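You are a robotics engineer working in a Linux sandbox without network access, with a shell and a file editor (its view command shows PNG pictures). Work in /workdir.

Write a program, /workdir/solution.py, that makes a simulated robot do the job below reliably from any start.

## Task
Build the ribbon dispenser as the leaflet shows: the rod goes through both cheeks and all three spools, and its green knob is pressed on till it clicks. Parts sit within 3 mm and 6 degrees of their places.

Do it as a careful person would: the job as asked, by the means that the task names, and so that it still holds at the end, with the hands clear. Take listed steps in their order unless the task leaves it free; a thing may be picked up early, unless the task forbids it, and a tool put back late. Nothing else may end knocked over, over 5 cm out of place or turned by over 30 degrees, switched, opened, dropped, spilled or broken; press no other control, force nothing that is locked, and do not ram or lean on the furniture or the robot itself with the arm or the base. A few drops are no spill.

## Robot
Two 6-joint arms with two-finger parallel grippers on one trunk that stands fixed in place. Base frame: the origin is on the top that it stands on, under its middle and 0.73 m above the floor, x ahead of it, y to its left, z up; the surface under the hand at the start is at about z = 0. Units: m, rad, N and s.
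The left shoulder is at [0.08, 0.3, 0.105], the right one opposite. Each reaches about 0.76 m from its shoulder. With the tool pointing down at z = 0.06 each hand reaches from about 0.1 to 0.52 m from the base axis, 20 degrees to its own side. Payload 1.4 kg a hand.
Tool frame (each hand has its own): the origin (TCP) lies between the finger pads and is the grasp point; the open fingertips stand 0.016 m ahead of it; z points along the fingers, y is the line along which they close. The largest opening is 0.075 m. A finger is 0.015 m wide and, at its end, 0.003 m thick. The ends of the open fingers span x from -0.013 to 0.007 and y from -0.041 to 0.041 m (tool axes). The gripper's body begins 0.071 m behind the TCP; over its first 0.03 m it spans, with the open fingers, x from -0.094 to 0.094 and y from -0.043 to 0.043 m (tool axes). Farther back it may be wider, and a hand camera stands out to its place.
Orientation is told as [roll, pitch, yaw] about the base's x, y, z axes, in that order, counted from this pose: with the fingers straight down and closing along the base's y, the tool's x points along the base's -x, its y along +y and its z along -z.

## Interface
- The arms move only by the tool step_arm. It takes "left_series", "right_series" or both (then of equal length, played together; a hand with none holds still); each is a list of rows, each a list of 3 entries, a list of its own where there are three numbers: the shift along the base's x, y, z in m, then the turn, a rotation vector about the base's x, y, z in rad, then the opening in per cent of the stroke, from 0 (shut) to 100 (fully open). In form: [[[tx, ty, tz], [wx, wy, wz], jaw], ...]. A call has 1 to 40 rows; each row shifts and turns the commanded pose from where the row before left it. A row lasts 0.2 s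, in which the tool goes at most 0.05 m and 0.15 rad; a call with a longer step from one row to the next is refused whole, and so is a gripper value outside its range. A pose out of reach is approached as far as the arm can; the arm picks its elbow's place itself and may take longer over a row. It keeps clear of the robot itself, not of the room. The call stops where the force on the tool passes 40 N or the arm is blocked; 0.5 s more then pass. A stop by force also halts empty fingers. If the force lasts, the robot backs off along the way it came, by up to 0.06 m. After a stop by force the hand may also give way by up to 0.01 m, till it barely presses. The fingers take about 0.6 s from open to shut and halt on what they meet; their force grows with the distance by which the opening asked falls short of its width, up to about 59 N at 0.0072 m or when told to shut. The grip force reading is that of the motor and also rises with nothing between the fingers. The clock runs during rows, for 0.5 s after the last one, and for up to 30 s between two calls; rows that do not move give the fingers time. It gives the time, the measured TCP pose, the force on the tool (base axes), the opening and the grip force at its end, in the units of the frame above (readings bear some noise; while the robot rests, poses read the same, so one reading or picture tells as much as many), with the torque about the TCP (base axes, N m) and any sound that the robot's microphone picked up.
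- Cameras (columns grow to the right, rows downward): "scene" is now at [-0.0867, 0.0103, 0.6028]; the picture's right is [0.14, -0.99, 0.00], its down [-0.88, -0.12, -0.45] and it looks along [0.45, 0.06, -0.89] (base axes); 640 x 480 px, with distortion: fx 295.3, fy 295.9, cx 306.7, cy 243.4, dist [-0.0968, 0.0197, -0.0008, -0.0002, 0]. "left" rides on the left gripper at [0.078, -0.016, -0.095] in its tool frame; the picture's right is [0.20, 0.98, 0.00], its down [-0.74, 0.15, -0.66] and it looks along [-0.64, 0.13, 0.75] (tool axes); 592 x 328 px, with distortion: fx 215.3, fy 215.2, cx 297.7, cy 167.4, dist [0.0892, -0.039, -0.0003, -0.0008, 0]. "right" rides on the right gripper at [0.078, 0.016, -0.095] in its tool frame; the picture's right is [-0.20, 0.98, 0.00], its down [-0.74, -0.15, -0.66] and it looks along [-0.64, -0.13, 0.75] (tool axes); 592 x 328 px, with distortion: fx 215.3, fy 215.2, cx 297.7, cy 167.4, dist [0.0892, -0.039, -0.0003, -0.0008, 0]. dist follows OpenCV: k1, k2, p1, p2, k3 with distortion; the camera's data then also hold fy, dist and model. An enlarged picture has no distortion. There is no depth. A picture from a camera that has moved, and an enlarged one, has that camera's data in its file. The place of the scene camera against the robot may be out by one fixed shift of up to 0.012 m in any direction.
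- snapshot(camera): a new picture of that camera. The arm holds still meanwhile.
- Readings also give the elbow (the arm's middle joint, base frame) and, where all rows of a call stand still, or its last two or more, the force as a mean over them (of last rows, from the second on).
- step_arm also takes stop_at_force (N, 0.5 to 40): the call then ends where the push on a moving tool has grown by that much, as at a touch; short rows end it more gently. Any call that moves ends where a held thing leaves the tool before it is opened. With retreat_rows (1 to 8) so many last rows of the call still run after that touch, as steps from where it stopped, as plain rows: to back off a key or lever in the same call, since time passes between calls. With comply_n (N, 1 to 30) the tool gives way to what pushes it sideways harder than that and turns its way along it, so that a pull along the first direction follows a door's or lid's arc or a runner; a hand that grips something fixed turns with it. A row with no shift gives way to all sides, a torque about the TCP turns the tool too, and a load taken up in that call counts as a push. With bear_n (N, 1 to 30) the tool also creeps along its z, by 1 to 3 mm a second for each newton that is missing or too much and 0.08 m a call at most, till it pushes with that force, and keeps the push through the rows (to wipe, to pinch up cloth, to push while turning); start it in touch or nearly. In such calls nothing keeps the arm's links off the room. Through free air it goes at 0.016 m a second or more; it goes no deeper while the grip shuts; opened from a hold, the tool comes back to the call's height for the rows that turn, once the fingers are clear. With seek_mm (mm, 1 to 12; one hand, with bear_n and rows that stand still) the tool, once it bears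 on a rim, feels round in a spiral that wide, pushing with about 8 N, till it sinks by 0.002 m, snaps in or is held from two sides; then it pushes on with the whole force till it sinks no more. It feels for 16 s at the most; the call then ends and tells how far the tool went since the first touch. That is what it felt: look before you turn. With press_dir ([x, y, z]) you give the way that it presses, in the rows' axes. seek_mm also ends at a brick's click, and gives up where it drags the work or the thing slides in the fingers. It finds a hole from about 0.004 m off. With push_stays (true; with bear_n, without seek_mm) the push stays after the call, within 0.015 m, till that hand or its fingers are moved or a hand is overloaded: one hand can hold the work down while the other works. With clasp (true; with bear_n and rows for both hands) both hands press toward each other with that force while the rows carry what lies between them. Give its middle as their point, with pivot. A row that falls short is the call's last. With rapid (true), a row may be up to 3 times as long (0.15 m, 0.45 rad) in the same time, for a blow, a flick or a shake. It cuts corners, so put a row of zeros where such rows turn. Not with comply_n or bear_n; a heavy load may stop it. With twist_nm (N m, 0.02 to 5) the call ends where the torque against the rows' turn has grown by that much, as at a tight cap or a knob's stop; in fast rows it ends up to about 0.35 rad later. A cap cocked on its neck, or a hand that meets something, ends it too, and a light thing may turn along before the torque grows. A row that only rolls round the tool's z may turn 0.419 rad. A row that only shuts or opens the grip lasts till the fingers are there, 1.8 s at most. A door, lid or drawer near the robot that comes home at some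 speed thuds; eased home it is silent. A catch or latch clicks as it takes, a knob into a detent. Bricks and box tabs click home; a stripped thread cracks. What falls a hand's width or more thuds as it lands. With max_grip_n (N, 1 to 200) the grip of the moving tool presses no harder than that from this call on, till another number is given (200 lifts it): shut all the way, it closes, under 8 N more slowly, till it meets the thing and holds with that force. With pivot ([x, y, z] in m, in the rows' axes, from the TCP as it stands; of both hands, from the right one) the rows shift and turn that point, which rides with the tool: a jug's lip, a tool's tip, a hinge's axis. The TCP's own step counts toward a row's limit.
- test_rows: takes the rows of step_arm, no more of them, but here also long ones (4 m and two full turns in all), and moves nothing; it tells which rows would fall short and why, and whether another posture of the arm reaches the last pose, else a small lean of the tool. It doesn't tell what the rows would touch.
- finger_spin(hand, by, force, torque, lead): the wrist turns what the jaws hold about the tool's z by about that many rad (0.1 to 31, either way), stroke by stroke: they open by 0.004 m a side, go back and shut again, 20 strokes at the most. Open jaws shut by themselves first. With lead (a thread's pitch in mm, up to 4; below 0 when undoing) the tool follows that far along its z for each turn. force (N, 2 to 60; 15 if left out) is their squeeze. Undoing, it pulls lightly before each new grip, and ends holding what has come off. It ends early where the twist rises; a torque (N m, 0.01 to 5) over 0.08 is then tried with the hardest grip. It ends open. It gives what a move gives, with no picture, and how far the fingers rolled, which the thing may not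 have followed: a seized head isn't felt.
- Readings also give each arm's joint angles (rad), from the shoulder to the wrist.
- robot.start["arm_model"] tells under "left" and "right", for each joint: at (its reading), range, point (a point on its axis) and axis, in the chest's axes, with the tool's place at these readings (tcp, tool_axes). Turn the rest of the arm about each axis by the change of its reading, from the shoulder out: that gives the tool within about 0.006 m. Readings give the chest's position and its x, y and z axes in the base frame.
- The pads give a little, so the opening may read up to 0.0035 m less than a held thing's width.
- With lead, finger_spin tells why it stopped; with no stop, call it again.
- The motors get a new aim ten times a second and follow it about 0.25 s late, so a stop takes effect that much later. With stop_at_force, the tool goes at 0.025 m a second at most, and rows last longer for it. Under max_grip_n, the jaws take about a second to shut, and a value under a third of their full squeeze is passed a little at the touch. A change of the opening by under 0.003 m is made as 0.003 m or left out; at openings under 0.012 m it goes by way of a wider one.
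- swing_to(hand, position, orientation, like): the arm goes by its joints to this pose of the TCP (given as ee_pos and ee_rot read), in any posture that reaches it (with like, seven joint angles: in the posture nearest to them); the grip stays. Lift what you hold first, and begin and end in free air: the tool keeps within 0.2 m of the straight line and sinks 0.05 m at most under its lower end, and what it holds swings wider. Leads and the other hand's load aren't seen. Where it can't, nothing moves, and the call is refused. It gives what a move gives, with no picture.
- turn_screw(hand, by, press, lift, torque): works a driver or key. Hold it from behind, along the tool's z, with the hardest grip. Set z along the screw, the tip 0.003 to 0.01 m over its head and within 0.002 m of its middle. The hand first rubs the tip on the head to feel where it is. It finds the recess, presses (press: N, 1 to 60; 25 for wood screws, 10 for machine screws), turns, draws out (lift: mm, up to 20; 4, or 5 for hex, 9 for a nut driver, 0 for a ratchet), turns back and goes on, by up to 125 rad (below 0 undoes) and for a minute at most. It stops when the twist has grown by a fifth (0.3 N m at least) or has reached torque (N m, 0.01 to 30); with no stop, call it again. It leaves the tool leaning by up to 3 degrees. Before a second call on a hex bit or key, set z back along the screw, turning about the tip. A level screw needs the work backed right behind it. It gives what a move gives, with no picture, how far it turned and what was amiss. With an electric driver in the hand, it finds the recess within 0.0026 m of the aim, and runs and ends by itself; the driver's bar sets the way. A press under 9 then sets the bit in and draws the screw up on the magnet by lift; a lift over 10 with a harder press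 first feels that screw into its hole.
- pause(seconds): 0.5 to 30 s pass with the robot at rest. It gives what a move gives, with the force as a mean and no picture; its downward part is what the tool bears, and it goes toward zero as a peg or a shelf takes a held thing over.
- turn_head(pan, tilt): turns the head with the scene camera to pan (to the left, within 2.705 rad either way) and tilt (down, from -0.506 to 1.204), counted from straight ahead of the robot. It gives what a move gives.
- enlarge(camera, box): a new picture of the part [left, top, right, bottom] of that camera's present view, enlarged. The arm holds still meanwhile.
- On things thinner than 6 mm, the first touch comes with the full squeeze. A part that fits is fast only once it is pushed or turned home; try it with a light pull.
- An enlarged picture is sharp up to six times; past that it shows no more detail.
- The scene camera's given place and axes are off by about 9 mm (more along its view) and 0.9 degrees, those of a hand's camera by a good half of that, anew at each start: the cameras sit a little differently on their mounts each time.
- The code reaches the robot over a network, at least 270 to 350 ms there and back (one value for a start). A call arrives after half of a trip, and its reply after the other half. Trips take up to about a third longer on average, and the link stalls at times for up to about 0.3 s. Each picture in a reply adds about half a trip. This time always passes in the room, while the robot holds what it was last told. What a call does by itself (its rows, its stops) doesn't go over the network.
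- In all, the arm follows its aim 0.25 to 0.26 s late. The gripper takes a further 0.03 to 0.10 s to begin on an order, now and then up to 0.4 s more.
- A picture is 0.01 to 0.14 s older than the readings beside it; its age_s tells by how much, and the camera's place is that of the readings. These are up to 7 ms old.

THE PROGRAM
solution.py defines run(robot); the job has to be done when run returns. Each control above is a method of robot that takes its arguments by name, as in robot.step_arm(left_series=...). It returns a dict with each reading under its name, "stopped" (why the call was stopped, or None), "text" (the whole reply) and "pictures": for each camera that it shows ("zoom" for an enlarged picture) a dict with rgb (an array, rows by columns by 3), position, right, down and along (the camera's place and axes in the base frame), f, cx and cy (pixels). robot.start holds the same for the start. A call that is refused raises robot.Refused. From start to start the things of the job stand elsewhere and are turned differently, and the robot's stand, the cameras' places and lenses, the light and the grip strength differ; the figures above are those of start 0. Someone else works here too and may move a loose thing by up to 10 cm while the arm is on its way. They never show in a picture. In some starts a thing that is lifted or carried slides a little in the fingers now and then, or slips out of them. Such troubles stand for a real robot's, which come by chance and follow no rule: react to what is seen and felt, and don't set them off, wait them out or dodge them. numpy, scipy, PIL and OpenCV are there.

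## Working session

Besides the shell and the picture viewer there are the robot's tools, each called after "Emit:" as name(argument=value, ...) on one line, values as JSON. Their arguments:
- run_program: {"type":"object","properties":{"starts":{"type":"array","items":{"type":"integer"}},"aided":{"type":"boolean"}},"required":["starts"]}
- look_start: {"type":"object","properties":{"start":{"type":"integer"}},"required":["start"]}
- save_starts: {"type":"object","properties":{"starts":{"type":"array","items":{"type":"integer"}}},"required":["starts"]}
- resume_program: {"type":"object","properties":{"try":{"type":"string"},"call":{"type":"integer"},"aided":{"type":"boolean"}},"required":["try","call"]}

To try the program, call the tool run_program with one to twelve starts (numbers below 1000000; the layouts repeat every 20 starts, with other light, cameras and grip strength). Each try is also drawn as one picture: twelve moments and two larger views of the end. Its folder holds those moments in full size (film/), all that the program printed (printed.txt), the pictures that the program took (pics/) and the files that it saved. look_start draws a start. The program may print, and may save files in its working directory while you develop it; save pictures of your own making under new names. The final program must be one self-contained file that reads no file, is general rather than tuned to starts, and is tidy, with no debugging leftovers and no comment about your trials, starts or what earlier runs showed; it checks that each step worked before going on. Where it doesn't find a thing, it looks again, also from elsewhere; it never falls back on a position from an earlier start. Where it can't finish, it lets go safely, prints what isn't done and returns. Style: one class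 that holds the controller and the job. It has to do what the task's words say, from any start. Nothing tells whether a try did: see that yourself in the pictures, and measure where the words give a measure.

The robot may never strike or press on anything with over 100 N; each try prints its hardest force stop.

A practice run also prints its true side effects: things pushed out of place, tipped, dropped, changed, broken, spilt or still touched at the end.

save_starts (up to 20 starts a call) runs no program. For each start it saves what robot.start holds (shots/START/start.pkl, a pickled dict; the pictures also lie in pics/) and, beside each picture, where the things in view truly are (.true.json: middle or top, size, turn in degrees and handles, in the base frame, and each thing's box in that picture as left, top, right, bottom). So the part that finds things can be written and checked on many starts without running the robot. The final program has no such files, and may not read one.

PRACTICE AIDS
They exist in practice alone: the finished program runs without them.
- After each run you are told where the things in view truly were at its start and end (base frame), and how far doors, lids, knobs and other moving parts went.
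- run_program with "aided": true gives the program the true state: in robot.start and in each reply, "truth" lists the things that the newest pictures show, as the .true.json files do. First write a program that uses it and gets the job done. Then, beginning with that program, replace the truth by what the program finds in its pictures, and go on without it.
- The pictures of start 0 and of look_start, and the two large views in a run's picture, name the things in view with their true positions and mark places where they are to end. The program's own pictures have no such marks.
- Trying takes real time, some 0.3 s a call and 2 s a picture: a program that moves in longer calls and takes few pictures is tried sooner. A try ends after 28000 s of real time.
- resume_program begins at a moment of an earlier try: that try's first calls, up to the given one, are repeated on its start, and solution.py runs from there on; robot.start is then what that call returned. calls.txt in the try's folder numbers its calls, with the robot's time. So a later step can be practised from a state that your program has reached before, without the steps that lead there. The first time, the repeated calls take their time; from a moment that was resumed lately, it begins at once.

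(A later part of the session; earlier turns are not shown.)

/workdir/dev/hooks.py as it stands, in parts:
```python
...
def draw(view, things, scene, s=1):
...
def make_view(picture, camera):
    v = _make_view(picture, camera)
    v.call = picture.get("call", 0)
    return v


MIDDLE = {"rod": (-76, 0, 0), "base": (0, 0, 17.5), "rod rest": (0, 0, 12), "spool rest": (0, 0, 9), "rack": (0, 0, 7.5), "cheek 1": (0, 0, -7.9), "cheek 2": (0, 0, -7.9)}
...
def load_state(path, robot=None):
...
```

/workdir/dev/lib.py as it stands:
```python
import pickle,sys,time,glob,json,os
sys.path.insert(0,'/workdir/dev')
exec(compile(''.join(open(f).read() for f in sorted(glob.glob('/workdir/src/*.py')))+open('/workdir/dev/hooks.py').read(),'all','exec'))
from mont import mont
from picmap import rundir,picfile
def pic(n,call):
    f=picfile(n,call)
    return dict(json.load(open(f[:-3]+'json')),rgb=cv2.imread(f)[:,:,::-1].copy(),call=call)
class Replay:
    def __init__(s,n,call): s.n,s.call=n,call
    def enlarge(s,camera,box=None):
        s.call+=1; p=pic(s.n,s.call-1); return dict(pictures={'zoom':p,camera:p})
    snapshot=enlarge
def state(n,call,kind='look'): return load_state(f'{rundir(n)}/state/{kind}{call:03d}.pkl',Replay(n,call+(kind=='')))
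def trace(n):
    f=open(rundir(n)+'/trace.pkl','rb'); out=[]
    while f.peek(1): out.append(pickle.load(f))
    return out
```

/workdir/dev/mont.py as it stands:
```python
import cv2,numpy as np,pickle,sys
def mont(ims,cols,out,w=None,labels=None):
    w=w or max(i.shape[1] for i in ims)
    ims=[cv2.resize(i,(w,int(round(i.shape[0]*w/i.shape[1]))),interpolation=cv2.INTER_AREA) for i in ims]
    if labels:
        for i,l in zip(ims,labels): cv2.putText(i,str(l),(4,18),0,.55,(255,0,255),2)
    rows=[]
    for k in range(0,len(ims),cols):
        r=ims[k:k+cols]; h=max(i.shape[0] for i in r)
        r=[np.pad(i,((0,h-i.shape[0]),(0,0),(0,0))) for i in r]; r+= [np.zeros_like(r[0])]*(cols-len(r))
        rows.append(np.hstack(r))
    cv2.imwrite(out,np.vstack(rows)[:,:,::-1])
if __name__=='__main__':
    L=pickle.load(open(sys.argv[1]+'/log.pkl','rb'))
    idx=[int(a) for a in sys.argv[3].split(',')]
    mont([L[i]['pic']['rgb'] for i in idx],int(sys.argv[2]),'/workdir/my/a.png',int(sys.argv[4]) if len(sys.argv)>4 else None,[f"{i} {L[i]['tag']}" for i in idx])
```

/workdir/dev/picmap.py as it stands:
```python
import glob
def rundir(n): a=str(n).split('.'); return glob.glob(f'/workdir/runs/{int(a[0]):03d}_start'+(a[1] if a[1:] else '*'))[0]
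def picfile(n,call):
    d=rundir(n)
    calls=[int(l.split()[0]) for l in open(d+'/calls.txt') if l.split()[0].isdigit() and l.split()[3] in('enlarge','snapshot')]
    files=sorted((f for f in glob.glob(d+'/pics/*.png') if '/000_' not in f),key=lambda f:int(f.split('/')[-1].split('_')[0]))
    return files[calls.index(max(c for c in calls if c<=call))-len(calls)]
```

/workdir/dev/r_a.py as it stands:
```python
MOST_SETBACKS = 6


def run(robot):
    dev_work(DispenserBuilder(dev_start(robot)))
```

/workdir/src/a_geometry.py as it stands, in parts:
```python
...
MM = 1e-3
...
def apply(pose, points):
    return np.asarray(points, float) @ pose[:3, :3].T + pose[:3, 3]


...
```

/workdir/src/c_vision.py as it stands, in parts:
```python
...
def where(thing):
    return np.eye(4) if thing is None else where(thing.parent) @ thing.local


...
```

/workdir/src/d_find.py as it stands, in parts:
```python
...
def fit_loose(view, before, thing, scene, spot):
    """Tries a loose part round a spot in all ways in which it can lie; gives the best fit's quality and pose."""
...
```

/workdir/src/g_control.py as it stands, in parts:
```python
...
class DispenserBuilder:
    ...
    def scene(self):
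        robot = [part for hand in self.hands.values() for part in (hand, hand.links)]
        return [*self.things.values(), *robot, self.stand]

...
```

```bash
cd /workdir && cat src/f_plan.py; python3 dev/build.py dev/r_a.py
```

```text
# ---------------------------------------------------------------- where parts wait and where they go

ON_TABLE = slack((3, 3, 0.2), (0.1, 0.1, 2))
SHIFTED = slack((10, 10, 0), (0, 0, 5))
IN_SLOT = slack(0.4, (0.7, 2, 0.7))
IN_BAY = slack(0.5, (0, 1, 1))
IN_TROUGH = slack((5, 1, 1), (0, 2, 2))
IN_HOLES = slack((3, 0.5, 0.5), (0, 0.3, 0.3))
ROD_GUIDED = slack((1.2, 0.5, 0.5), (0, 0.7, 0.2))
TUMBLED = slack(3, 10)
UNSIGHTED = slack(8, 3)
MOST_SAG = slack((5, 5, 12), 1.5)
WAITING = {"cheek 1": ("rack", (26, 0, 15 + HOLE), IN_SLOT), "cheek 2": ("rack", (-26, 0, 15 + HOLE), IN_SLOT),
           "red": ("spool rest", (56, 0, 36), IN_TROUGH), "yellow": ("spool rest", (-60, 0, 36), IN_TROUGH),
           "blue": ("spool rest", (-4, 0, 36), IN_TROUGH), "rod": ("rod rest", (79.5, 26, 22.5), IN_TROUGH),
           "knob": ("rod rest", (-70, -24, 22), IN_TROUGH)}
PLACES = {"cheek 1": -SLOT, "cheek 2": SLOT, **{colour: bay * MM for colour, (_, bay) in SPOOLS.items()},
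          "rod": 0.081, "knob": -0.083}
SEATED = {name: IN_SLOT if name in CHEEKS else IN_BAY if name in SPOOLS else IN_HOLES for name in PLACES}
MOST_STEPS, MOST_SETBACKS = 30, 14
WORK_SPOT, WORK_YAW = np.array([0.22, 0.02]), -90 * DEG
MEETING_SPOT = np.array([0.29, 0.0, 0.17])
HOVER = 0.035
BARRED_ZONES = np.array([0.11, 0.15, 0.15])     # no hand gets nearer to the head's pole or to the two shoulders
HOLES = ((75, 63), (54, 42), (23, 11), (-14, -26), (-57, -69))     # the rod's tip before and behind each (mm)
PECKS = ((0, 0), (0, 0), (0, -1.3), (0, 1.3), (-1.3, 0), (1.3, 0), (0, -2.8), (0, 2.8), (-2.8, 0), (2.8, 0))


def raised(pose, height):
    return nudge(pose, [0, 0, height, 0, 0, 0])


def backed(tool, distance):
    """A tool's pose drawn back from a part: in free air along its fingers, else upward between their planes."""
    way = -tool[:3, 2] if tool[2, 3] > 0.11 else unit(Z - tool[2, 1] * tool[:3, 1])
    return nudge(tool, np.r_[distance * way, 0, 0, 0])


def level(pose):
    """The pose of a board that has come to lie flat on the table."""
    return frame(pose[:3, 3] * [1, 1, 0], rot(Z * heading(pose[:3, 0])))


def lay(part):
    """Lets a part lie loose where it is; its height is known better than its place."""
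    pose, turned = where(part), part.name not in CHEEKS
    pose = pose @ frame(axes=rot(X * np.arctan2(-pose[2, 1], pose[2, 2]) * turned))
    attach(part, None, pose, slack(0.4 + 4 * (1 - np.abs(pose[2, :3])) ** 2, (0 if turned else 3, 3, 3)))


def grips(name):
    """Ways to hold a part: the tool's pose in the part's frame. The final ones serve to fit the part.

    The first family of each part suits it as it waits in its holder, the others as it may lie after a fall."""
    def family(yaws, tilts, spot, pad, width, final, cost=0.0, play=0.7, rolls=(0,)):
        turns = [tool_axes(yaw, tilt) for yaw in yaws for tilt in tilts]
        return [SimpleNamespace(pose=frame(axes=rot(X * roll * DEG)) @ frame((spot - axes @ pad) * MM, axes), cost=cost,
                                width=width * MM, final=final, play=play, tilt=35 * (final and name in ("rod", "knob")))
                for roll in rolls for axes in turns]
    faces, sides = (90, -90), (0, 180)
    if name == "base":
        return family(sides, (0, 15), (0, 0, PLATE + 3), (3, 0, 16), 54, True)
    if name in CHEEKS:
        return family((90,), (-20, -10, 0, 10, 20, 30), (0, 0, 12), (-3, 0, 3), 8, True) + \
            family((90,), (-55, -35, 45, 60), (0, 0, 10), (-3, 0, 3), 8, True, 1) + \
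            family((90,), (-80, -102, -122, -140), (0, -14, -19), (-3, 0, 5), 8, False) + \
            family((90,), (70, 102, 122, 140), (0, 14, -19), (-3, 0, 5), 8, False) + \
            family((90,), (180,), (0, 0, -25), (-3, 0, 5), 8, False) + \
            family((0,), (-90, -110), (0, 0, -35.5), (6, 0, 13.2), 40, False, 0, 3) + \
            family((0,), (-125,), (0, 0, -35.5), (5, 0, 17.5), 40, False, 0.5, 3) + \
            family((0,), (-65,), (0, 0, -36.5), (6, 0, 13.7), 40, False, 0, 3) + \
            family((0,), (115,), (0, 0, -36.5), (1, 0, 15.8), 40, False, 0.5, 3) + \
            [grip for tilt, pad in ((0, (1, 0, 13.2)), (25, (3, 0, 15)), (-20, (-2, 0, 13.3)), (-35, (-3.5, 0, 12.2)))
             for grip in family((0,), (tilt - 90, tilt + 90), (0, 8.9, 0), pad, 65, False, 1, 3, (-45, -90, -135))]
    if name in SPOOLS:
        return family((90,), (0,), (0, 0, 15), (-2, 0, 0), SPOOLS[name][0], True) + \
            family((0,), (-48, -25, 0), (0, 0, 0), (2, 0, 11), 53, True, 2, 3) + \
            family((0,), (25, 52), (0, 0, 0), (-3, 0, 8), 53, True, 2, 3) + \
            family((0,), (55, 70, 90, 110, 130), (0, 0, 0), (0, 0, 10), 53, False, 0, 3)
    if name == "rod":
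        return family((180,), (35,), (2, 0, 0), (1, 0, 8), 24, True) + \
            [grip for x in (30, 55, 80) for grip in family(sides, (-20, 0, 20, 35), (-x, 0, 0), (1, 0, 12), 10, False, x / 40)]
    return family((0,), (35,), (-1, 0, 0), (2, 0, 10), 24, True) + \
        family(faces, (0,), (0, 0, 0), (0, 0, 10), 22, False) + \
        family(sides, (-43, -15, 0, 20, 47), (0, 0, 0), (0, 0, 10), 24, False)


def equivalents(name, pose):
    """The poses in which a part looks the same."""
    if name in CHEEKS:
        return [pose, pose @ frame(axes=rot(Z * np.pi))]
    if name == "base":
        return [pose]
    turns = [pose @ frame(axes=rot(X * turn)) for turn in np.arange(0, 360, 10) * DEG]
    return turns + [turn @ frame(axes=rot(Z * np.pi)) for turn in turns] * (name in SPOOLS)


def holder_places(name):
    """Poses on the holders into which a part can be lowered."""
    holder, place, _ = WAITING[name]
    places = [(holder, place, 0)]
    if name == "knob":
        places += [("rack", (x, 0, 26.2), yaw) for x in (-26, 26) for yaw in (90, -90)]
    return [(holder, frame(np.array(place) * MM, rot(Z * yaw * DEG))) for holder, place, yaw in places]


def table_places(name, points):
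    """Poses on the table from which a part with these points may suit a hand, the handiest first."""
    if name == "rod":
        handy, ways = (0.3, -0.2), [(Y * -2.6, yaw) for yaw in (-105, -135, -80)]
    elif name == "knob":
        handy, ways = (0.33, 0.05), [(Y * 0, yaw) for yaw in (-70, -40, -100)]
    else:
        handy, ways = (0.28, 0), [(Y * 90, 0), (Y * 0, 45), (Y * 0, -45)]
    turns = [rot(Z * yaw * DEG) @ rot(lean * DEG) for lean, yaw in ways]
    spots = grid(np.arange(0.12, 0.45, 0.03), np.arange(-0.4, 0.3, 0.03))
    spots = spots[np.argsort(np.linalg.norm((spots - handy) * [1, 0.6], axis=1))]
    return [frame((*spot, -(points @ turn[2]).min()), turn) for spot in spots for turn in turns]


def meetings(side):
    """Poses in which the hand of this side may hold a part out to the other one."""
    return np.array([frame(MEETING_SPOT, tool_axes(-side * yaw, tilt) @ rot(Z * roll * DEG))
                     for yaw, tilt, roll in grid((20, 50, 80, 110), (10, 30, 50, 70), range(-150, 151, 30))])


def hand_points(gap, camera):
    """Points spread through a hand, for testing what it would touch; all but the fingers get a margin."""
    hulls = [part.corners + 4 * MM * np.sign(part.corners - part.middle) * (part.middle[2] < -0.05)
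             for part in hand_shape(gap, camera).solids]
    return np.vstack([(hull[:, None] * share + hull * (1 - share))[np.triu_indices(len(hull))]
                      for hull in hulls for share in (0.3, 0.7)])


def board_gaps(spots, yaws, obstacles):
    """For the base at each spot and yaw, its distance to each obstacle (middle, yaw, half size, height)."""
    gaps = []
    for middle, yaw, half, _ in obstacles:
        offset, turn = spots - middle, yaws - yaw
        mixing = np.abs([np.cos(turn), np.sin(turn)])
        apart = [np.abs(offset[..., 0] * np.cos(along + k * np.pi / 2) + offset[..., 1] * np.sin(along + k * np.pi / 2))
                 - own[k] - other[0] * mixing[k] - other[1] * mixing[1 - k]
                 for along, own, other in ((yaws, np.array(BOARDS["base"]) * MM, half),
                                           (yaw, half, np.array(BOARDS["base"]) * MM)) for k in (0, 1)]
        gaps.append(np.max(np.broadcast_arrays(*apart), 0))
    return np.stack(gaps, -1)


def work_place(obstacles):
    """Where the base is free and lies across between the arms, with the knob's end on the left: x, y and yaw."""
    places = grid(np.arange(0.13, 0.33, 0.005), np.arange(-0.08, 0.12, 0.005), WORK_YAW + np.arange(-20, 21, 5) * DEG)
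    room = board_gaps(places[:, :2], places[:, 2], obstacles).min(-1)
    cost = np.linalg.norm((places[:, :2] - WORK_SPOT) * [1, 1.5], axis=1) + 0.15 * np.abs(places[:, 2] - WORK_YAW)
    return places[np.argmin(cost + 4 * np.maximum(0, 0.02 - room))]


def base_way(start, end, obstacles):
    """Places from start to end that keep the base off the obstacles, or else over the lowest; and their heights."""
    vias = grid(np.arange(0.1, 0.34, 0.02), np.arange(-0.16, 0.17, 0.02), [0, 0.15, 0.5], [0, 0.15, 0.5])
    turn = end[2] - start[2]
    stops = [np.broadcast_to(start, (len(vias), 3)), np.c_[vias[:, :2], start[2] + turn * vias[:, 2]],
             np.c_[vias[:, :2], end[2] - turn * vias[:, 3]], np.broadcast_to(end, (len(vias), 3))]
    ways = np.concatenate([np.linspace(a, b, 13, axis=1)[:, 1:] for a, b in zip(stops, stops[1:])], 1)
    gaps = board_gaps(ways[..., :2], ways[..., 2], obstacles)
    tops = np.array([obstacle[3] for obstacle in obstacles])
    length = np.linalg.norm(vias[:, :2] - start[:2], axis=1) + np.linalg.norm(vias[:, :2] - end[:2], axis=1)
    best = np.argmin((ramp(gaps, 0.025, -0.01) ** 2 * tops).sum((1, 2)) + 0.1 * length)
    return ways[best], ((gaps[best] < 0.008) * tops).max(-1)
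2170 lines
```

```bash
cd /workdir && cat > dev/lb_run.py <<'EOF'
"""loose benchmark: lb_run.py TAG [patterns]"""
from lib import *
import lib
_n=lib.note
lib.note=lambda *a:None
def case(f):
    job=load_state(f); n,call,name,spot,ts=job.extra
    cam=job.cameras['scene']; ov=job.overview; ov.camera=cam
    ov.smooth=cv2.GaussianBlur(ov.rgb.astype(np.float32),(0,0),0.6); ov.layers={}
    return job,make_view(pic(n,call),cam),job.things[name],spot,ts
def err(part,ts):
    p=apply(where(part),np.array(MIDDLE.get(part.name,(0,0,0)))*MM)
    return min(((p-t['centre'])/MM for t in ts),key=np.linalg.norm)
if __name__=='__main__':
  tag=sys.argv[1]; os.makedirs(f'/workdir/my/lb_{tag}',exist_ok=True)
  for f in sorted(f for p in sys.argv[2:] or ['*'] for f in glob.glob(f'/workdir/lb/{p}.pkl')):
    job,v,part,spot,ts=case(f); t0=time.time()
    q,pose=fit_loose(v,job.overview,part,job.scene(),spot)
    e=err(part,ts); k=os.path.basename(f)[:-4]
    print(k,part.name,'q %.2f'%q,np.round(e),'OK' if np.linalg.norm(e)<10 else 'BAD',np.round(np.array(ts[0]['centre'])/MM),'t',ts[0]['tilt'],'%.0fs'%(time.time()-t0),flush=True)
    cv2.imwrite(f'/workdir/my/lb_{tag}/{k}.jpg',draw(v,[part],job.scene())[:,:,::-1])
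EOF
(cd dev && OMP_NUM_THREADS=1 nohup python3 lb_run.py base > ../my/lb_base.txt 2>&1 &) ; sleep 60; cat my/lb_base.txt
```

```text
35.100_1 knob q 0.85 [-2. -0.  0.] OK [291.  50.  11.] t 0 7s
```

Emit:
run_program(starts=[180,181,182,183,184,185,186,187,188,189], aided=true)

```text
start 180: the program ran to its end; ended at 728 s after 432 calls; force stops 0; side effects: none; picture: runs/042_start180/film.png
truly, at the start (base frame, m): dispenser base middle [0.227, -0.079, 0.018], turned 2.0 degrees; red ribbon spool middle [0.356, 0.065, 0.036], turned 90.0 degrees; yellow ribbon spool middle [0.357, 0.181, 0.036], turned 90.0 degrees; blue ribbon spool middle [0.357, 0.125, 0.036], turned 90.0 degrees; dispenser cheek middle [0.073, 0.086, 0.037], turned 31.0 degrees; dispenser cheek middle [0.117, 0.113, 0.037], turned 31.0 degrees; dispenser rod middle [0.279, -0.241, 0.023], turned -53.0 degrees; end knob middle [0.198, -0.208, 0.022], turned 130.0 degrees; letter l type block middle [0.27, 0.269, 0.012], turned -75.0 degrees; letter a type block middle [0.247, 0.338, 0.012], turned -71.0 degrees; dispenser leaflet middle [0.531, -0.163, 0.133], turned -88.0 degrees; rod rest middle [0.257, -0.253, 0.012], turned -56.0 degrees; letter u type block middle [0.292, 0.44, 0.012], turned -157.0 degrees; spool rest middle [0.357, 0.121, 0.009], turned -90.0 degrees; lock wedge middle [0.18, 0.265, 0.011], turned -77.0 degrees; letter t type block middle [0.167, 0.334, 0.012], turned -96.0 degrees
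truly, at the end (base frame, m): dispenser base middle [0.219, 0.023, 0.018], turned -91.0 degrees; red ribbon spool middle [0.22, 0.057, 0.048], turned 179.0 degrees; yellow ribbon spool middle [0.219, 0.018, 0.048], turned -4.0 degrees; blue ribbon spool middle [0.219, -0.017, 0.048], turned -1.0 degrees; dispenser cheek middle [0.218, -0.043, 0.04], turned -91.0 degrees; dispenser cheek middle [0.22, 0.089, 0.04], turned 90.0 degrees; dispenser rod middle [0.219, 0.018, 0.048], turned 179.0 degrees; end knob middle [0.22, 0.106, 0.048], turned 0.0 degrees; letter a type block middle [0.247, 0.338, 0.012], turned -71.0 degrees; letter t type block middle [0.167, 0.334, 0.012], turned -96.0 degrees; letter u type block middle [0.292, 0.44, 0.012], turned -157.0 degrees; lock wedge middle [0.18, 0.265, 0.011], turned -77.0 degrees; letter l type block middle [0.27, 0.269, 0.012], turned -75.0 degrees; letter h type block middle [0.293, 0.53, 0.012], turned -93.0 degrees; rod rest middle [0.256, -0.254, 0.012], turned -56.0 degrees; type leaflet middle [0.506, 0.559, 0.133], turned -87.0 degrees
The dispenser is built.

start 181: the program ran to its end; ended at 635 s after 377 calls; force stops 0; side effects: none; picture: runs/042_start181/film.png
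truly, at the start (base frame, m): dispenser base middle [0.187, 0.053, 0.018], turned -168.0 degrees; red ribbon spool middle [0.363, 0.119, 0.036], turned 82.0 degrees; yellow ribbon spool middle [0.38, 0.234, 0.036], turned 82.0 degrees; blue ribbon spool middle [0.372, 0.179, 0.036], turned 82.0 degrees; dispenser cheek middle [0.241, 0.211, 0.037], turned 33.0 degrees; dispenser cheek middle [0.284, 0.239, 0.037], turned 33.0 degrees; dispenser rod middle [0.385, -0.131, 0.023], turned -106.0 degrees; end knob middle [0.364, -0.046, 0.022], turned 77.0 degrees; spool rest middle [0.371, 0.175, 0.009], turned -98.0 degrees; slotted rack middle [0.263, 0.225, 0.008], turned -57.0 degrees; letter l type block middle [0.386, 0.463, 0.012], turned -84.0 degrees; rod rest middle [0.363, -0.12, 0.012], turned -110.0 degrees; lock wedge middle [0.296, 0.472, 0.011], turned -86.0 degrees; letter a type block middle [0.372, 0.535, 0.012], turned -80.0 degrees; letter t type block middle [0.293, 0.542, 0.012], turned -105.0 degrees; dispenser leaflet middle [0.593, 0.059, 0.133], turned -95.0 degrees
truly, at the end (base frame, m): dispenser base middle [0.223, 0.017, 0.018], turned -91.0 degrees; red ribbon spool middle [0.224, 0.052, 0.048], turned -138.0 degrees; yellow ribbon spool middle [0.223, 0.011, 0.048], turned -170.0 degrees; blue ribbon spool middle [0.223, -0.023, 0.048], turned -1.0 degrees; dispenser cheek middle [0.223, -0.049, 0.04], turned 89.0 degrees; dispenser cheek middle [0.224, 0.083, 0.04], turned 89.0 degrees; dispenser rod middle [0.223, 0.012, 0.048], turned 179.0 degrees; end knob middle [0.224, 0.1, 0.048], turned 0.0 degrees; lock wedge middle [0.296, 0.472, 0.011], turned -86.0 degrees; letter t type block middle [0.293, 0.542, 0.012], turned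 -105.0 degrees; letter l type block middle [0.386, 0.463, 0.012], turned -84.0 degrees; slotted rack middle [0.262, 0.225, 0.008], turned -57.0 degrees; letter a type block middle [0.372, 0.535, 0.012], turned -80.0 degrees; spool rest middle [0.371, 0.175, 0.009], turned -98.0 degrees; letter u type block middle [0.432, 0.629, 0.012], turned -166.0 degrees; rod rest middle [0.364, -0.121, 0.012], turned -110.0 degrees
The dispenser is built.

start 182: the program ran to its end; ended at 652 s after 375 calls; force stops 0; side effects: none; picture: runs/042_start182/film.png
truly, at the start (base frame, m): dispenser base middle [0.239, 0.089, 0.018], turned 20.0 degrees; red ribbon spool middle [0.387, 0.17, 0.036], turned 92.0 degrees; yellow ribbon spool middle [0.383, 0.286, 0.036], turned 92.0 degrees; blue ribbon spool middle [0.385, 0.23, 0.036], turned 92.0 degrees; dispenser cheek middle [0.242, 0.229, 0.037], turned 22.0 degrees; dispenser cheek middle [0.29, 0.249, 0.037], turned 22.0 degrees; dispenser rod middle [0.338, -0.146, 0.023], turned -94.0 degrees; end knob middle [0.299, -0.067, 0.022], turned 89.0 degrees; spool rest middle [0.385, 0.226, 0.009], turned -88.0 degrees; letter l type block middle [0.331, 0.414, 0.012], turned -77.0 degrees; slotted rack middle [0.266, 0.239, 0.008], turned -68.0 degrees; rod rest middle [0.314, -0.14, 0.012], turned -98.0 degrees; letter a type block middle [0.309, 0.483, 0.012], turned -73.0 degrees; dispenser leaflet middle [0.556, 0.045, 0.133], turned -86.0 degrees; letter u type block middle [0.357, 0.584, 0.012], turned -159.0 degrees; letter h type block middle [0.36, 0.674, 0.012], turned -95.0 degrees
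truly, at the end (base frame, m): dispenser base middle [0.214, 0.022, 0.018], turned -90.0 degrees; red ribbon spool middle [0.214, 0.056, 0.048], turned -119.0 degrees; yellow ribbon spool middle [0.214, 0.016, 0.048], turned 0.0 degrees; blue ribbon spool middle [0.214, -0.018, 0.048], turned -29.0 degrees; dispenser cheek middle [0.214, -0.044, 0.04], turned 90.0 degrees; dispenser cheek middle [0.214, 0.088, 0.04], turned 90.0 degrees; dispenser rod middle [0.214, 0.017, 0.048], turned 0.0 degrees; end knob middle [0.214, 0.105, 0.048], turned 0.0 degrees; lock wedge middle [0.241, 0.412, 0.011], turned -79.0 degrees; letter t type block middle [0.229, 0.481, 0.012], turned -98.0 degrees; letter l type block middle [0.331, 0.414, 0.012], turned -77.0 degrees; letter a type block middle [0.309, 0.483, 0.012], turned -73.0 degrees; slotted rack middle [0.265, 0.238, 0.008], turned -67.0 degrees; letter u type block middle [0.357, 0.584, 0.012], turned -159.0 degrees; spool rest middle [0.385, 0.227, 0.009], turned -88.0 degrees; rod rest middle [0.316, -0.141, 0.012], turned -98.0 degrees
The dispenser is built.

start 183: the program ran to its end; ended at 1096 s after 663 calls; force stops 0; side effects: none; picture: runs/042_start183/film.png
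truly, at the start (base frame, m): dispenser base middle [0.186, 0.002, 0.018], turned 51.0 degrees; red ribbon spool middle [0.328, 0.166, 0.036], turned 83.0 degrees; yellow ribbon spool middle [0.342, 0.281, 0.036], turned 83.0 degrees; blue ribbon spool middle [0.335, 0.225, 0.036], turned 83.0 degrees; dispenser cheek middle [0.157, 0.181, 0.037], turned 4.0 degrees; dispenser cheek middle [0.209, 0.185, 0.037], turned 4.0 degrees; dispenser rod middle [0.383, -0.165, 0.023], turned -76.0 degrees; end knob middle [0.322, -0.102, 0.022], turned 107.0 degrees; spool rest middle [0.335, 0.221, 0.009], turned -97.0 degrees; rod rest middle [0.358, -0.167, 0.012], turned -79.0 degrees; letter l type block middle [0.263, 0.394, 0.012], turned -75.0 degrees; letter a type block middle [0.239, 0.463, 0.012], turned -71.0 degrees; slotted rack middle [0.183, 0.183, 0.008], turned -86.0 degrees; dispenser leaflet middle [0.524, 0.041, 0.133], turned -85.0 degrees; letter t type block middle [0.159, 0.458, 0.012], turned -96.0 degrees; letter u type block middle [0.283, 0.566, 0.012], turned -157.0 degrees
truly, at the end (base frame, m): dispenser base middle [0.224, 0.023, 0.018], turned -90.0 degrees; red ribbon spool middle [0.224, 0.058, 0.048], turned -110.0 degrees; yellow ribbon spool middle [0.224, 0.018, 0.048], turned -114.0 degrees; blue ribbon spool middle [0.224, -0.017, 0.048], turned 0.0 degrees; dispenser cheek middle [0.224, -0.043, 0.04], turned 90.0 degrees; dispenser cheek middle [0.224, 0.089, 0.04], turned 90.0 degrees; dispenser rod middle [0.224, 0.018, 0.048], turned -180.0 degrees; end knob middle [0.223, 0.106, 0.048], turned 0.0 degrees; letter l type block middle [0.263, 0.394, 0.012], turned -75.0 degrees; lock wedge middle [0.173, 0.389, 0.011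], turned -77.0 degrees; letter a type block middle [0.239, 0.463, 0.012], turned -71.0 degrees; letter t type block middle [0.159, 0.458, 0.012], turned -96.0 degrees; letter u type block middle [0.283, 0.566, 0.012], turned -157.0 degrees; spool rest middle [0.335, 0.222, 0.009], turned -97.0 degrees; slotted rack middle [0.187, 0.183, 0.008], turned -87.0 degrees; letter h type block middle [0.282, 0.656, 0.012], turned -93.0 degrees
Setback: the knob does not click.
While putting back: the left hand did not get to its place.
While putting back: the left hand did not get to its place.
Setback: the knob does not click.
While putting back: the left hand did not get to its place.
While putting back: the left hand did not get to its place.
The dispenser is built.

start 184: the program ran to its end; ended at 796 s after 487 calls; force stops 0; side effects: none; picture: runs/042_start184/film.png
truly, at the start (base frame, m): dispenser base middle [0.257, -0.007, 0.018], turned 53.0 degrees; red ribbon spool middle [0.4, 0.036, 0.036], turned 96.0 degrees; yellow ribbon spool middle [0.388, 0.151, 0.036], turned 96.0 degrees; blue ribbon spool middle [0.394, 0.095, 0.036], turned 96.0 degrees; dispenser cheek middle [0.222, 0.176, 0.037], turned 6.0 degrees; dispenser cheek middle [0.273, 0.181, 0.037], turned 6.0 degrees; dispenser rod middle [0.344, -0.237, 0.023], turned -66.0 degrees; end knob middle [0.273, -0.185, 0.022], turned 117.0 degrees; letter l type block middle [0.338, 0.296, 0.012], turned -74.0 degrees; letter a type block middle [0.313, 0.364, 0.012], turned -70.0 degrees; rod rest middle [0.319, -0.242, 0.012], turned -70.0 degrees; lock wedge middle [0.248, 0.289, 0.011], turned -76.0 degrees; letter t type block middle [0.233, 0.358, 0.012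], turned -95.0 degrees; letter u type block middle [0.355, 0.467, 0.012], turned -156.0 degrees; slotted rack middle [0.248, 0.179, 0.008], turned -84.0 degrees; spool rest middle [0.394, 0.091, 0.009], turned -84.0 degrees
truly, at the end (base frame, m): dispenser base middle [0.221, 0.017, 0.018], turned -90.0 degrees; red ribbon spool middle [0.222, 0.051, 0.048], turned 180.0 degrees; yellow ribbon spool middle [0.221, 0.011, 0.048], turned -92.0 degrees; blue ribbon spool middle [0.221, -0.023, 0.048], turned -148.0 degrees; dispenser cheek middle [0.221, -0.049, 0.04], turned 90.0 degrees; dispenser cheek middle [0.222, 0.083, 0.04], turned 90.0 degrees; dispenser rod middle [0.221, 0.011, 0.048], turned 180.0 degrees; end knob middle [0.222, 0.099, 0.048], turned 0.0 degrees; letter t type block middle [0.233, 0.358, 0.012], turned -95.0 degrees; letter a type block middle [0.313, 0.364, 0.012], turned -70.0 degrees; lock wedge middle [0.248, 0.289, 0.011], turned -76.0 degrees; letter u type block middle [0.355, 0.467, 0.012], turned -156.0 degrees; letter l type block middle [0.338, 0.296, 0.012], turned -74.0 degrees; letter h type block middle [0.353, 0.557, 0.012], turned -92.0 degrees; rod rest middle [0.321, -0.242, 0.012], turned -70.0 degrees; slotted rack middle [0.247, 0.179, 0.008], turned -84.0 degrees
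The dispenser is built.

start 185: the program ran to its end; ended at 777 s after 469 calls; force stops 0; side effects: none; picture: runs/042_start185/film.png
truly, at the start (base frame, m): dispenser base middle [0.238, -0.103, 0.018], turned 35.0 degrees; red ribbon spool middle [0.425, 0.031, 0.036], turned 102.0 degrees; yellow ribbon spool middle [0.401, 0.145, 0.036], turned 102.0 degrees; blue ribbon spool middle [0.412, 0.09, 0.036], turned 102.0 degrees; dispenser cheek middle [0.158, 0.177, 0.037], turned -19.0 degrees; dispenser cheek middle [0.207, 0.161, 0.037], turned -19.0 degrees; dispenser rod middle [0.333, -0.335, 0.023], turned -76.0 degrees; end knob middle [0.271, -0.272, 0.022], turned 107.0 degrees; letter l type block middle [0.365, 0.283, 0.012], turned -77.0 degrees; letter a type block middle [0.343, 0.353, 0.012], turned -73.0 degrees; rod rest middle [0.308, -0.337, 0.012], turned -79.0 degrees; lock wedge middle [0.275, 0.281, 0.011], turned -79.0 degrees; letter t type block middle [0.264, 0.351, 0.012], turned -98.0 degrees; letter u type block middle [0.391, 0.454, 0.012], turned -159.0 degrees; spool rest middle [0.413, 0.086, 0.009], turned -78.0 degrees; letter h type block middle [0.395, 0.544, 0.012], turned -95.0 degrees
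truly, at the end (base frame, m): dispenser base middle [0.22, 0.006, 0.018], turned -90.0 degrees; red ribbon spool middle [0.22, 0.04, 0.048], turned -180.0 degrees; yellow ribbon spool middle [0.22, 0.0, 0.048], turned -180.0 degrees; blue ribbon spool middle [0.22, -0.034, 0.048], turned 0.0 degrees; dispenser cheek middle [0.22, 0.072, 0.04], turned 90.0 degrees; dispenser cheek middle [0.221, -0.06, 0.04], turned 90.0 degrees; dispenser rod middle [0.22, 0.0, 0.048], turned -180.0 degrees; end knob middle [0.22, 0.088, 0.048], turned 0.0 degrees; letter t type block middle [0.264, 0.351, 0.012], turned -98.0 degrees; rod rest middle [0.311, -0.339, 0.012], turned -80.0 degrees; lock wedge middle [0.275, 0.281, 0.011], turned -79.0 degrees; letter a type block middle [0.343, 0.353, 0.012], turned -73.0 degrees; letter u type block middle [0.391, 0.454, 0.012], turned -159.0 degrees; letter l type block middle [0.365, 0.283, 0.012], turned -77.0 degrees; letter h type block middle [0.395, 0.544, 0.012], turned -95.0 degrees; slotted rack middle [0.182, 0.169, 0.008], turned -109.0 degrees
Setback: the yellow has left the hand.
The dispenser is built.

start 186: the program ran to its end; ended at 767 s after 474 calls; force stops 0; side effects: none; picture: runs/042_start186/film.png
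truly, at the start (base frame, m): dispenser base middle [0.266, 0.013, 0.018], turned 106.0 degrees; red ribbon spool middle [0.411, 0.036, 0.036], turned 93.0 degrees; yellow ribbon spool middle [0.405, 0.151, 0.036], turned 93.0 degrees; blue ribbon spool middle [0.408, 0.096, 0.036], turned 93.0 degrees; dispenser cheek middle [0.211, 0.186, 0.037], turned 4.0 degrees; dispenser cheek middle [0.263, 0.19, 0.037], turned 4.0 degrees; dispenser rod middle [0.426, -0.195, 0.023], turned -52.0 degrees; end knob middle [0.345, -0.163, 0.022], turned 131.0 degrees; letter l type block middle [0.337, 0.364, 0.012], turned -73.0 degrees; rod rest middle [0.404, -0.207, 0.012], turned -56.0 degrees; lock wedge middle [0.248, 0.357, 0.011], turned -75.0 degrees; letter a type block middle [0.312, 0.432, 0.012], turned -69.0 degrees; slotted rack middle [0.237, 0.188, 0.008], turned -86.0 degrees; spool rest middle [0.408, 0.092, 0.009], turned -87.0 degrees; letter u type block middle [0.353, 0.536, 0.012], turned -155.0 degrees; dispenser leaflet middle [0.601, -0.056, 0.133], turned -87.0 degrees
truly, at the end (base frame, m): dispenser base middle [0.221, 0.015, 0.018], turned -90.0 degrees; red ribbon spool middle [0.221, 0.05, 0.048], turned 180.0 degrees; yellow ribbon spool middle [0.221, 0.01, 0.048], turned 180.0 degrees; blue ribbon spool middle [0.221, -0.024, 0.048], turned -2.0 degrees; dispenser cheek middle [0.221, -0.051, 0.04], turned 90.0 degrees; dispenser cheek middle [0.221, 0.081, 0.04], turned 90.0 degrees; dispenser rod middle [0.221, 0.01, 0.048], turned 180.0 degrees; end knob middle [0.221, 0.098, 0.048], turned 180.0 degrees; letter t type block middle [0.232, 0.426, 0.012], turned -94.0 degrees; lock wedge middle [0.248, 0.357, 0.011], turned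 -75.0 degrees; letter a type block middle [0.312, 0.432, 0.012], turned -69.0 degrees; letter l type block middle [0.337, 0.364, 0.012], turned -73.0 degrees; letter u type block middle [0.353, 0.536, 0.012], turned -155.0 degrees; slotted rack middle [0.237, 0.188, 0.008], turned -86.0 degrees; letter h type block middle [0.35, 0.626, 0.012], turned -91.0 degrees; rod rest middle [0.403, -0.207, 0.012], turned -55.0 degrees
Setback: the base is not where it was.
The dispenser is built.

start 187: the program ran to its end; ended at 714 s after 451 calls; force stops 0; side effects: none; picture: runs/042_start187/film.png
truly, at the start (base frame, m): dispenser base middle [0.212, -0.048, 0.018], turned -112.0 degrees; red ribbon spool middle [0.334, -0.041, 0.036], turned 81.0 degrees; yellow ribbon spool middle [0.351, 0.074, 0.036], turned 81.0 degrees; blue ribbon spool middle [0.343, 0.018, 0.036], turned 81.0 degrees; dispenser cheek middle [0.122, 0.134, 0.037], turned -15.0 degrees; dispenser cheek middle [0.172, 0.12, 0.037], turned -15.0 degrees; dispenser rod middle [0.23, -0.34, 0.023], turned -105.0 degrees; end knob middle [0.207, -0.255, 0.022], turned 78.0 degrees; letter a type block middle [0.299, 0.311, 0.012], turned -79.0 degrees; letter l type block middle [0.312, 0.24, 0.012], turned -83.0 degrees; rod rest middle [0.207, -0.329, 0.012], turned -109.0 degrees; letter u type block middle [0.358, 0.406, 0.012], turned -165.0 degrees; letter t type block middle [0.219, 0.319, 0.012], turned -104.0 degrees; lock wedge middle [0.223, 0.248, 0.011], turned -85.0 degrees; letter h type block middle [0.372, 0.495, 0.012], turned -101.0 degrees; type leaflet middle [0.586, 0.495, 0.133], turned -95.0 degrees
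truly, at the end (base frame, m): dispenser base middle [0.242, 0.014, 0.018], turned -96.0 degrees; red ribbon spool middle [0.246, 0.048, 0.048], turned 174.0 degrees; yellow ribbon spool middle [0.242, 0.008, 0.048], turned 174.0 degrees; blue ribbon spool middle [0.238, -0.025, 0.048], turned 174.0 degrees; dispenser cheek middle [0.249, 0.08, 0.04], turned 84.0 degrees; dispenser cheek middle [0.236, -0.051, 0.04], turned -96.0 degrees; dispenser rod middle [0.242, 0.009, 0.048], turned 174.0 degrees; end knob middle [0.251, 0.097, 0.048], turned 174.0 degrees; letter t type block middle [0.219, 0.319, 0.012], turned -104.0 degrees; rod rest middle [0.208, -0.329, 0.012], turned -109.0 degrees; letter a type block middle [0.299, 0.311, 0.012], turned -79.0 degrees; letter u type block middle [0.358, 0.406, 0.012], turned -165.0 degrees; lock wedge middle [0.223, 0.248, 0.011], turned -85.0 degrees; letter h type block middle [0.372, 0.495, 0.012], turned -101.0 degrees; letter l type block middle [0.312, 0.24, 0.012], turned -83.0 degrees; slotted rack middle [0.147, 0.127, 0.008], turned -106.0 degrees
Setback: the fingers missed the knob.
The dispenser is built.

start 188: the program ran to its end; ended at 628 s after 376 calls; force stops 0; side effects: none; picture: runs/042_start188/film.png
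truly, at the start (base frame, m): dispenser base middle [0.192, -0.125, 0.018], turned -30.0 degrees; red ribbon spool middle [0.342, 0.111, 0.036], turned 98.0 degrees; yellow ribbon spool middle [0.325, 0.226, 0.036], turned 98.0 degrees; blue ribbon spool middle [0.333, 0.17, 0.036], turned 98.0 degrees; dispenser cheek middle [0.121, 0.074, 0.037], turned 23.0 degrees; dispenser cheek middle [0.169, 0.094, 0.037], turned 23.0 degrees; dispenser rod middle [0.4, -0.203, 0.023], turned -74.0 degrees; end knob middle [0.337, -0.143, 0.022], turned 109.0 degrees; letter l type block middle [0.289, 0.281, 0.012], turned -73.0 degrees; rod rest middle [0.375, -0.206, 0.012], turned -78.0 degrees; letter a type block middle [0.262, 0.349, 0.012], turned -69.0 degrees; spool rest middle [0.334, 0.166, 0.009], turned -82.0 degrees; letter u type block middle [0.302, 0.453, 0.012], turned -155.0 degrees; lock wedge middle [0.199, 0.272, 0.011], turned -75.0 degrees; letter t type block middle [0.182, 0.341, 0.012], turned -94.0 degrees; letter h type block middle [0.299, 0.543, 0.012], turned -91.0 degrees
truly, at the end (base frame, m): dispenser base middle [0.25, 0.019, 0.018], turned -90.0 degrees; red ribbon spool middle [0.25, 0.054, 0.048], turned -178.0 degrees; yellow ribbon spool middle [0.25, 0.014, 0.048], turned -100.0 degrees; blue ribbon spool middle [0.25, -0.021, 0.048], turned 0.0 degrees; dispenser cheek middle [0.251, -0.047, 0.04], turned -90.0 degrees; dispenser cheek middle [0.25, 0.085, 0.04], turned 90.0 degrees; dispenser rod middle [0.25, 0.014, 0.048], turned -180.0 degrees; end knob middle [0.25, 0.102, 0.048], turned -180.0 degrees; letter t type block middle [0.182, 0.341, 0.012], turned -94.0 degrees; letter a type block middle [0.262, 0.349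, 0.012], turned -69.0 degrees; letter u type block middle [0.302, 0.453, 0.012], turned -155.0 degrees; lock wedge middle [0.199, 0.272, 0.011], turned -75.0 degrees; letter l type block middle [0.289, 0.281, 0.012], turned -73.0 degrees; letter h type block middle [0.299, 0.543, 0.012], turned -91.0 degrees; rod rest middle [0.377, -0.206, 0.012], turned -77.0 degrees; spool rest middle [0.334, 0.166, 0.009], turned -82.0 degrees
The dispenser is built.

start 189: the program ran to its end; ended at 661 s after 386 calls; force stops 0; side effects: none; picture: runs/042_start189/film.png
truly, at the start (base frame, m): dispenser base middle [0.188, -0.015, 0.018], turned 134.0 degrees; red ribbon spool middle [0.399, 0.101, 0.036], turned 90.0 degrees; yellow ribbon spool middle [0.4, 0.217, 0.036], turned 90.0 degrees; blue ribbon spool middle [0.399, 0.161, 0.036], turned 90.0 degrees; dispenser cheek middle [0.19, 0.142, 0.037], turned 17.0 degrees; dispenser cheek middle [0.24, 0.157, 0.037], turned 17.0 degrees; dispenser rod middle [0.434, -0.122, 0.023], turned -69.0 degrees; end knob middle [0.366, -0.066, 0.022], turned 113.0 degrees; letter l type block middle [0.327, 0.357, 0.012], turned -73.0 degrees; spool rest middle [0.399, 0.157, 0.009], turned -90.0 degrees; letter a type block middle [0.301, 0.425, 0.012], turned -69.0 degrees; lock wedge middle [0.237, 0.349, 0.011], turned -75.0 degrees; rod rest middle [0.409, -0.126, 0.012], turned -73.0 degrees; slotted rack middle [0.215, 0.15, 0.008], turned -73.0 degrees; letter u type block middle [0.343, 0.528, 0.012], turned -155.0 degrees; dispenser leaflet middle [0.59, 0.067, 0.133], turned -82.0 degrees
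truly, at the end (base frame, m): dispenser base middle [0.235, -0.002, 0.018], turned -91.0 degrees; red ribbon spool middle [0.236, 0.032, 0.048], turned 179.0 degrees; yellow ribbon spool middle [0.235, -0.008, 0.048], turned -1.0 degrees; blue ribbon spool middle [0.234, -0.042, 0.048], turned -1.0 degrees; dispenser cheek middle [0.234, -0.068, 0.04], turned 89.0 degrees; dispenser cheek middle [0.236, 0.064, 0.04], turned 89.0 degrees; dispenser rod middle [0.235, -0.008, 0.048], turned -1.0 degrees; end knob middle [0.236, 0.08, 0.048], turned 0.0 degrees; letter t type block middle [0.221, 0.418, 0.012], turned -94.0 degrees; lock wedge middle [0.237, 0.349, 0.011], turned -75.0 degrees; letter a type block middle [0.301, 0.425, 0.012], turned -69.0 degrees; letter l type block middle [0.327, 0.357, 0.012], turned -73.0 degrees; letter u type block middle [0.343, 0.528, 0.012], turned -155.0 degrees; letter h type block middle [0.34, 0.619, 0.012], turned -91.0 degrees; slotted rack middle [0.216, 0.15, 0.008], turned -74.0 degrees; spool rest middle [0.4, 0.157, 0.009], turned -90.0 degrees
The dispenser is built.
```

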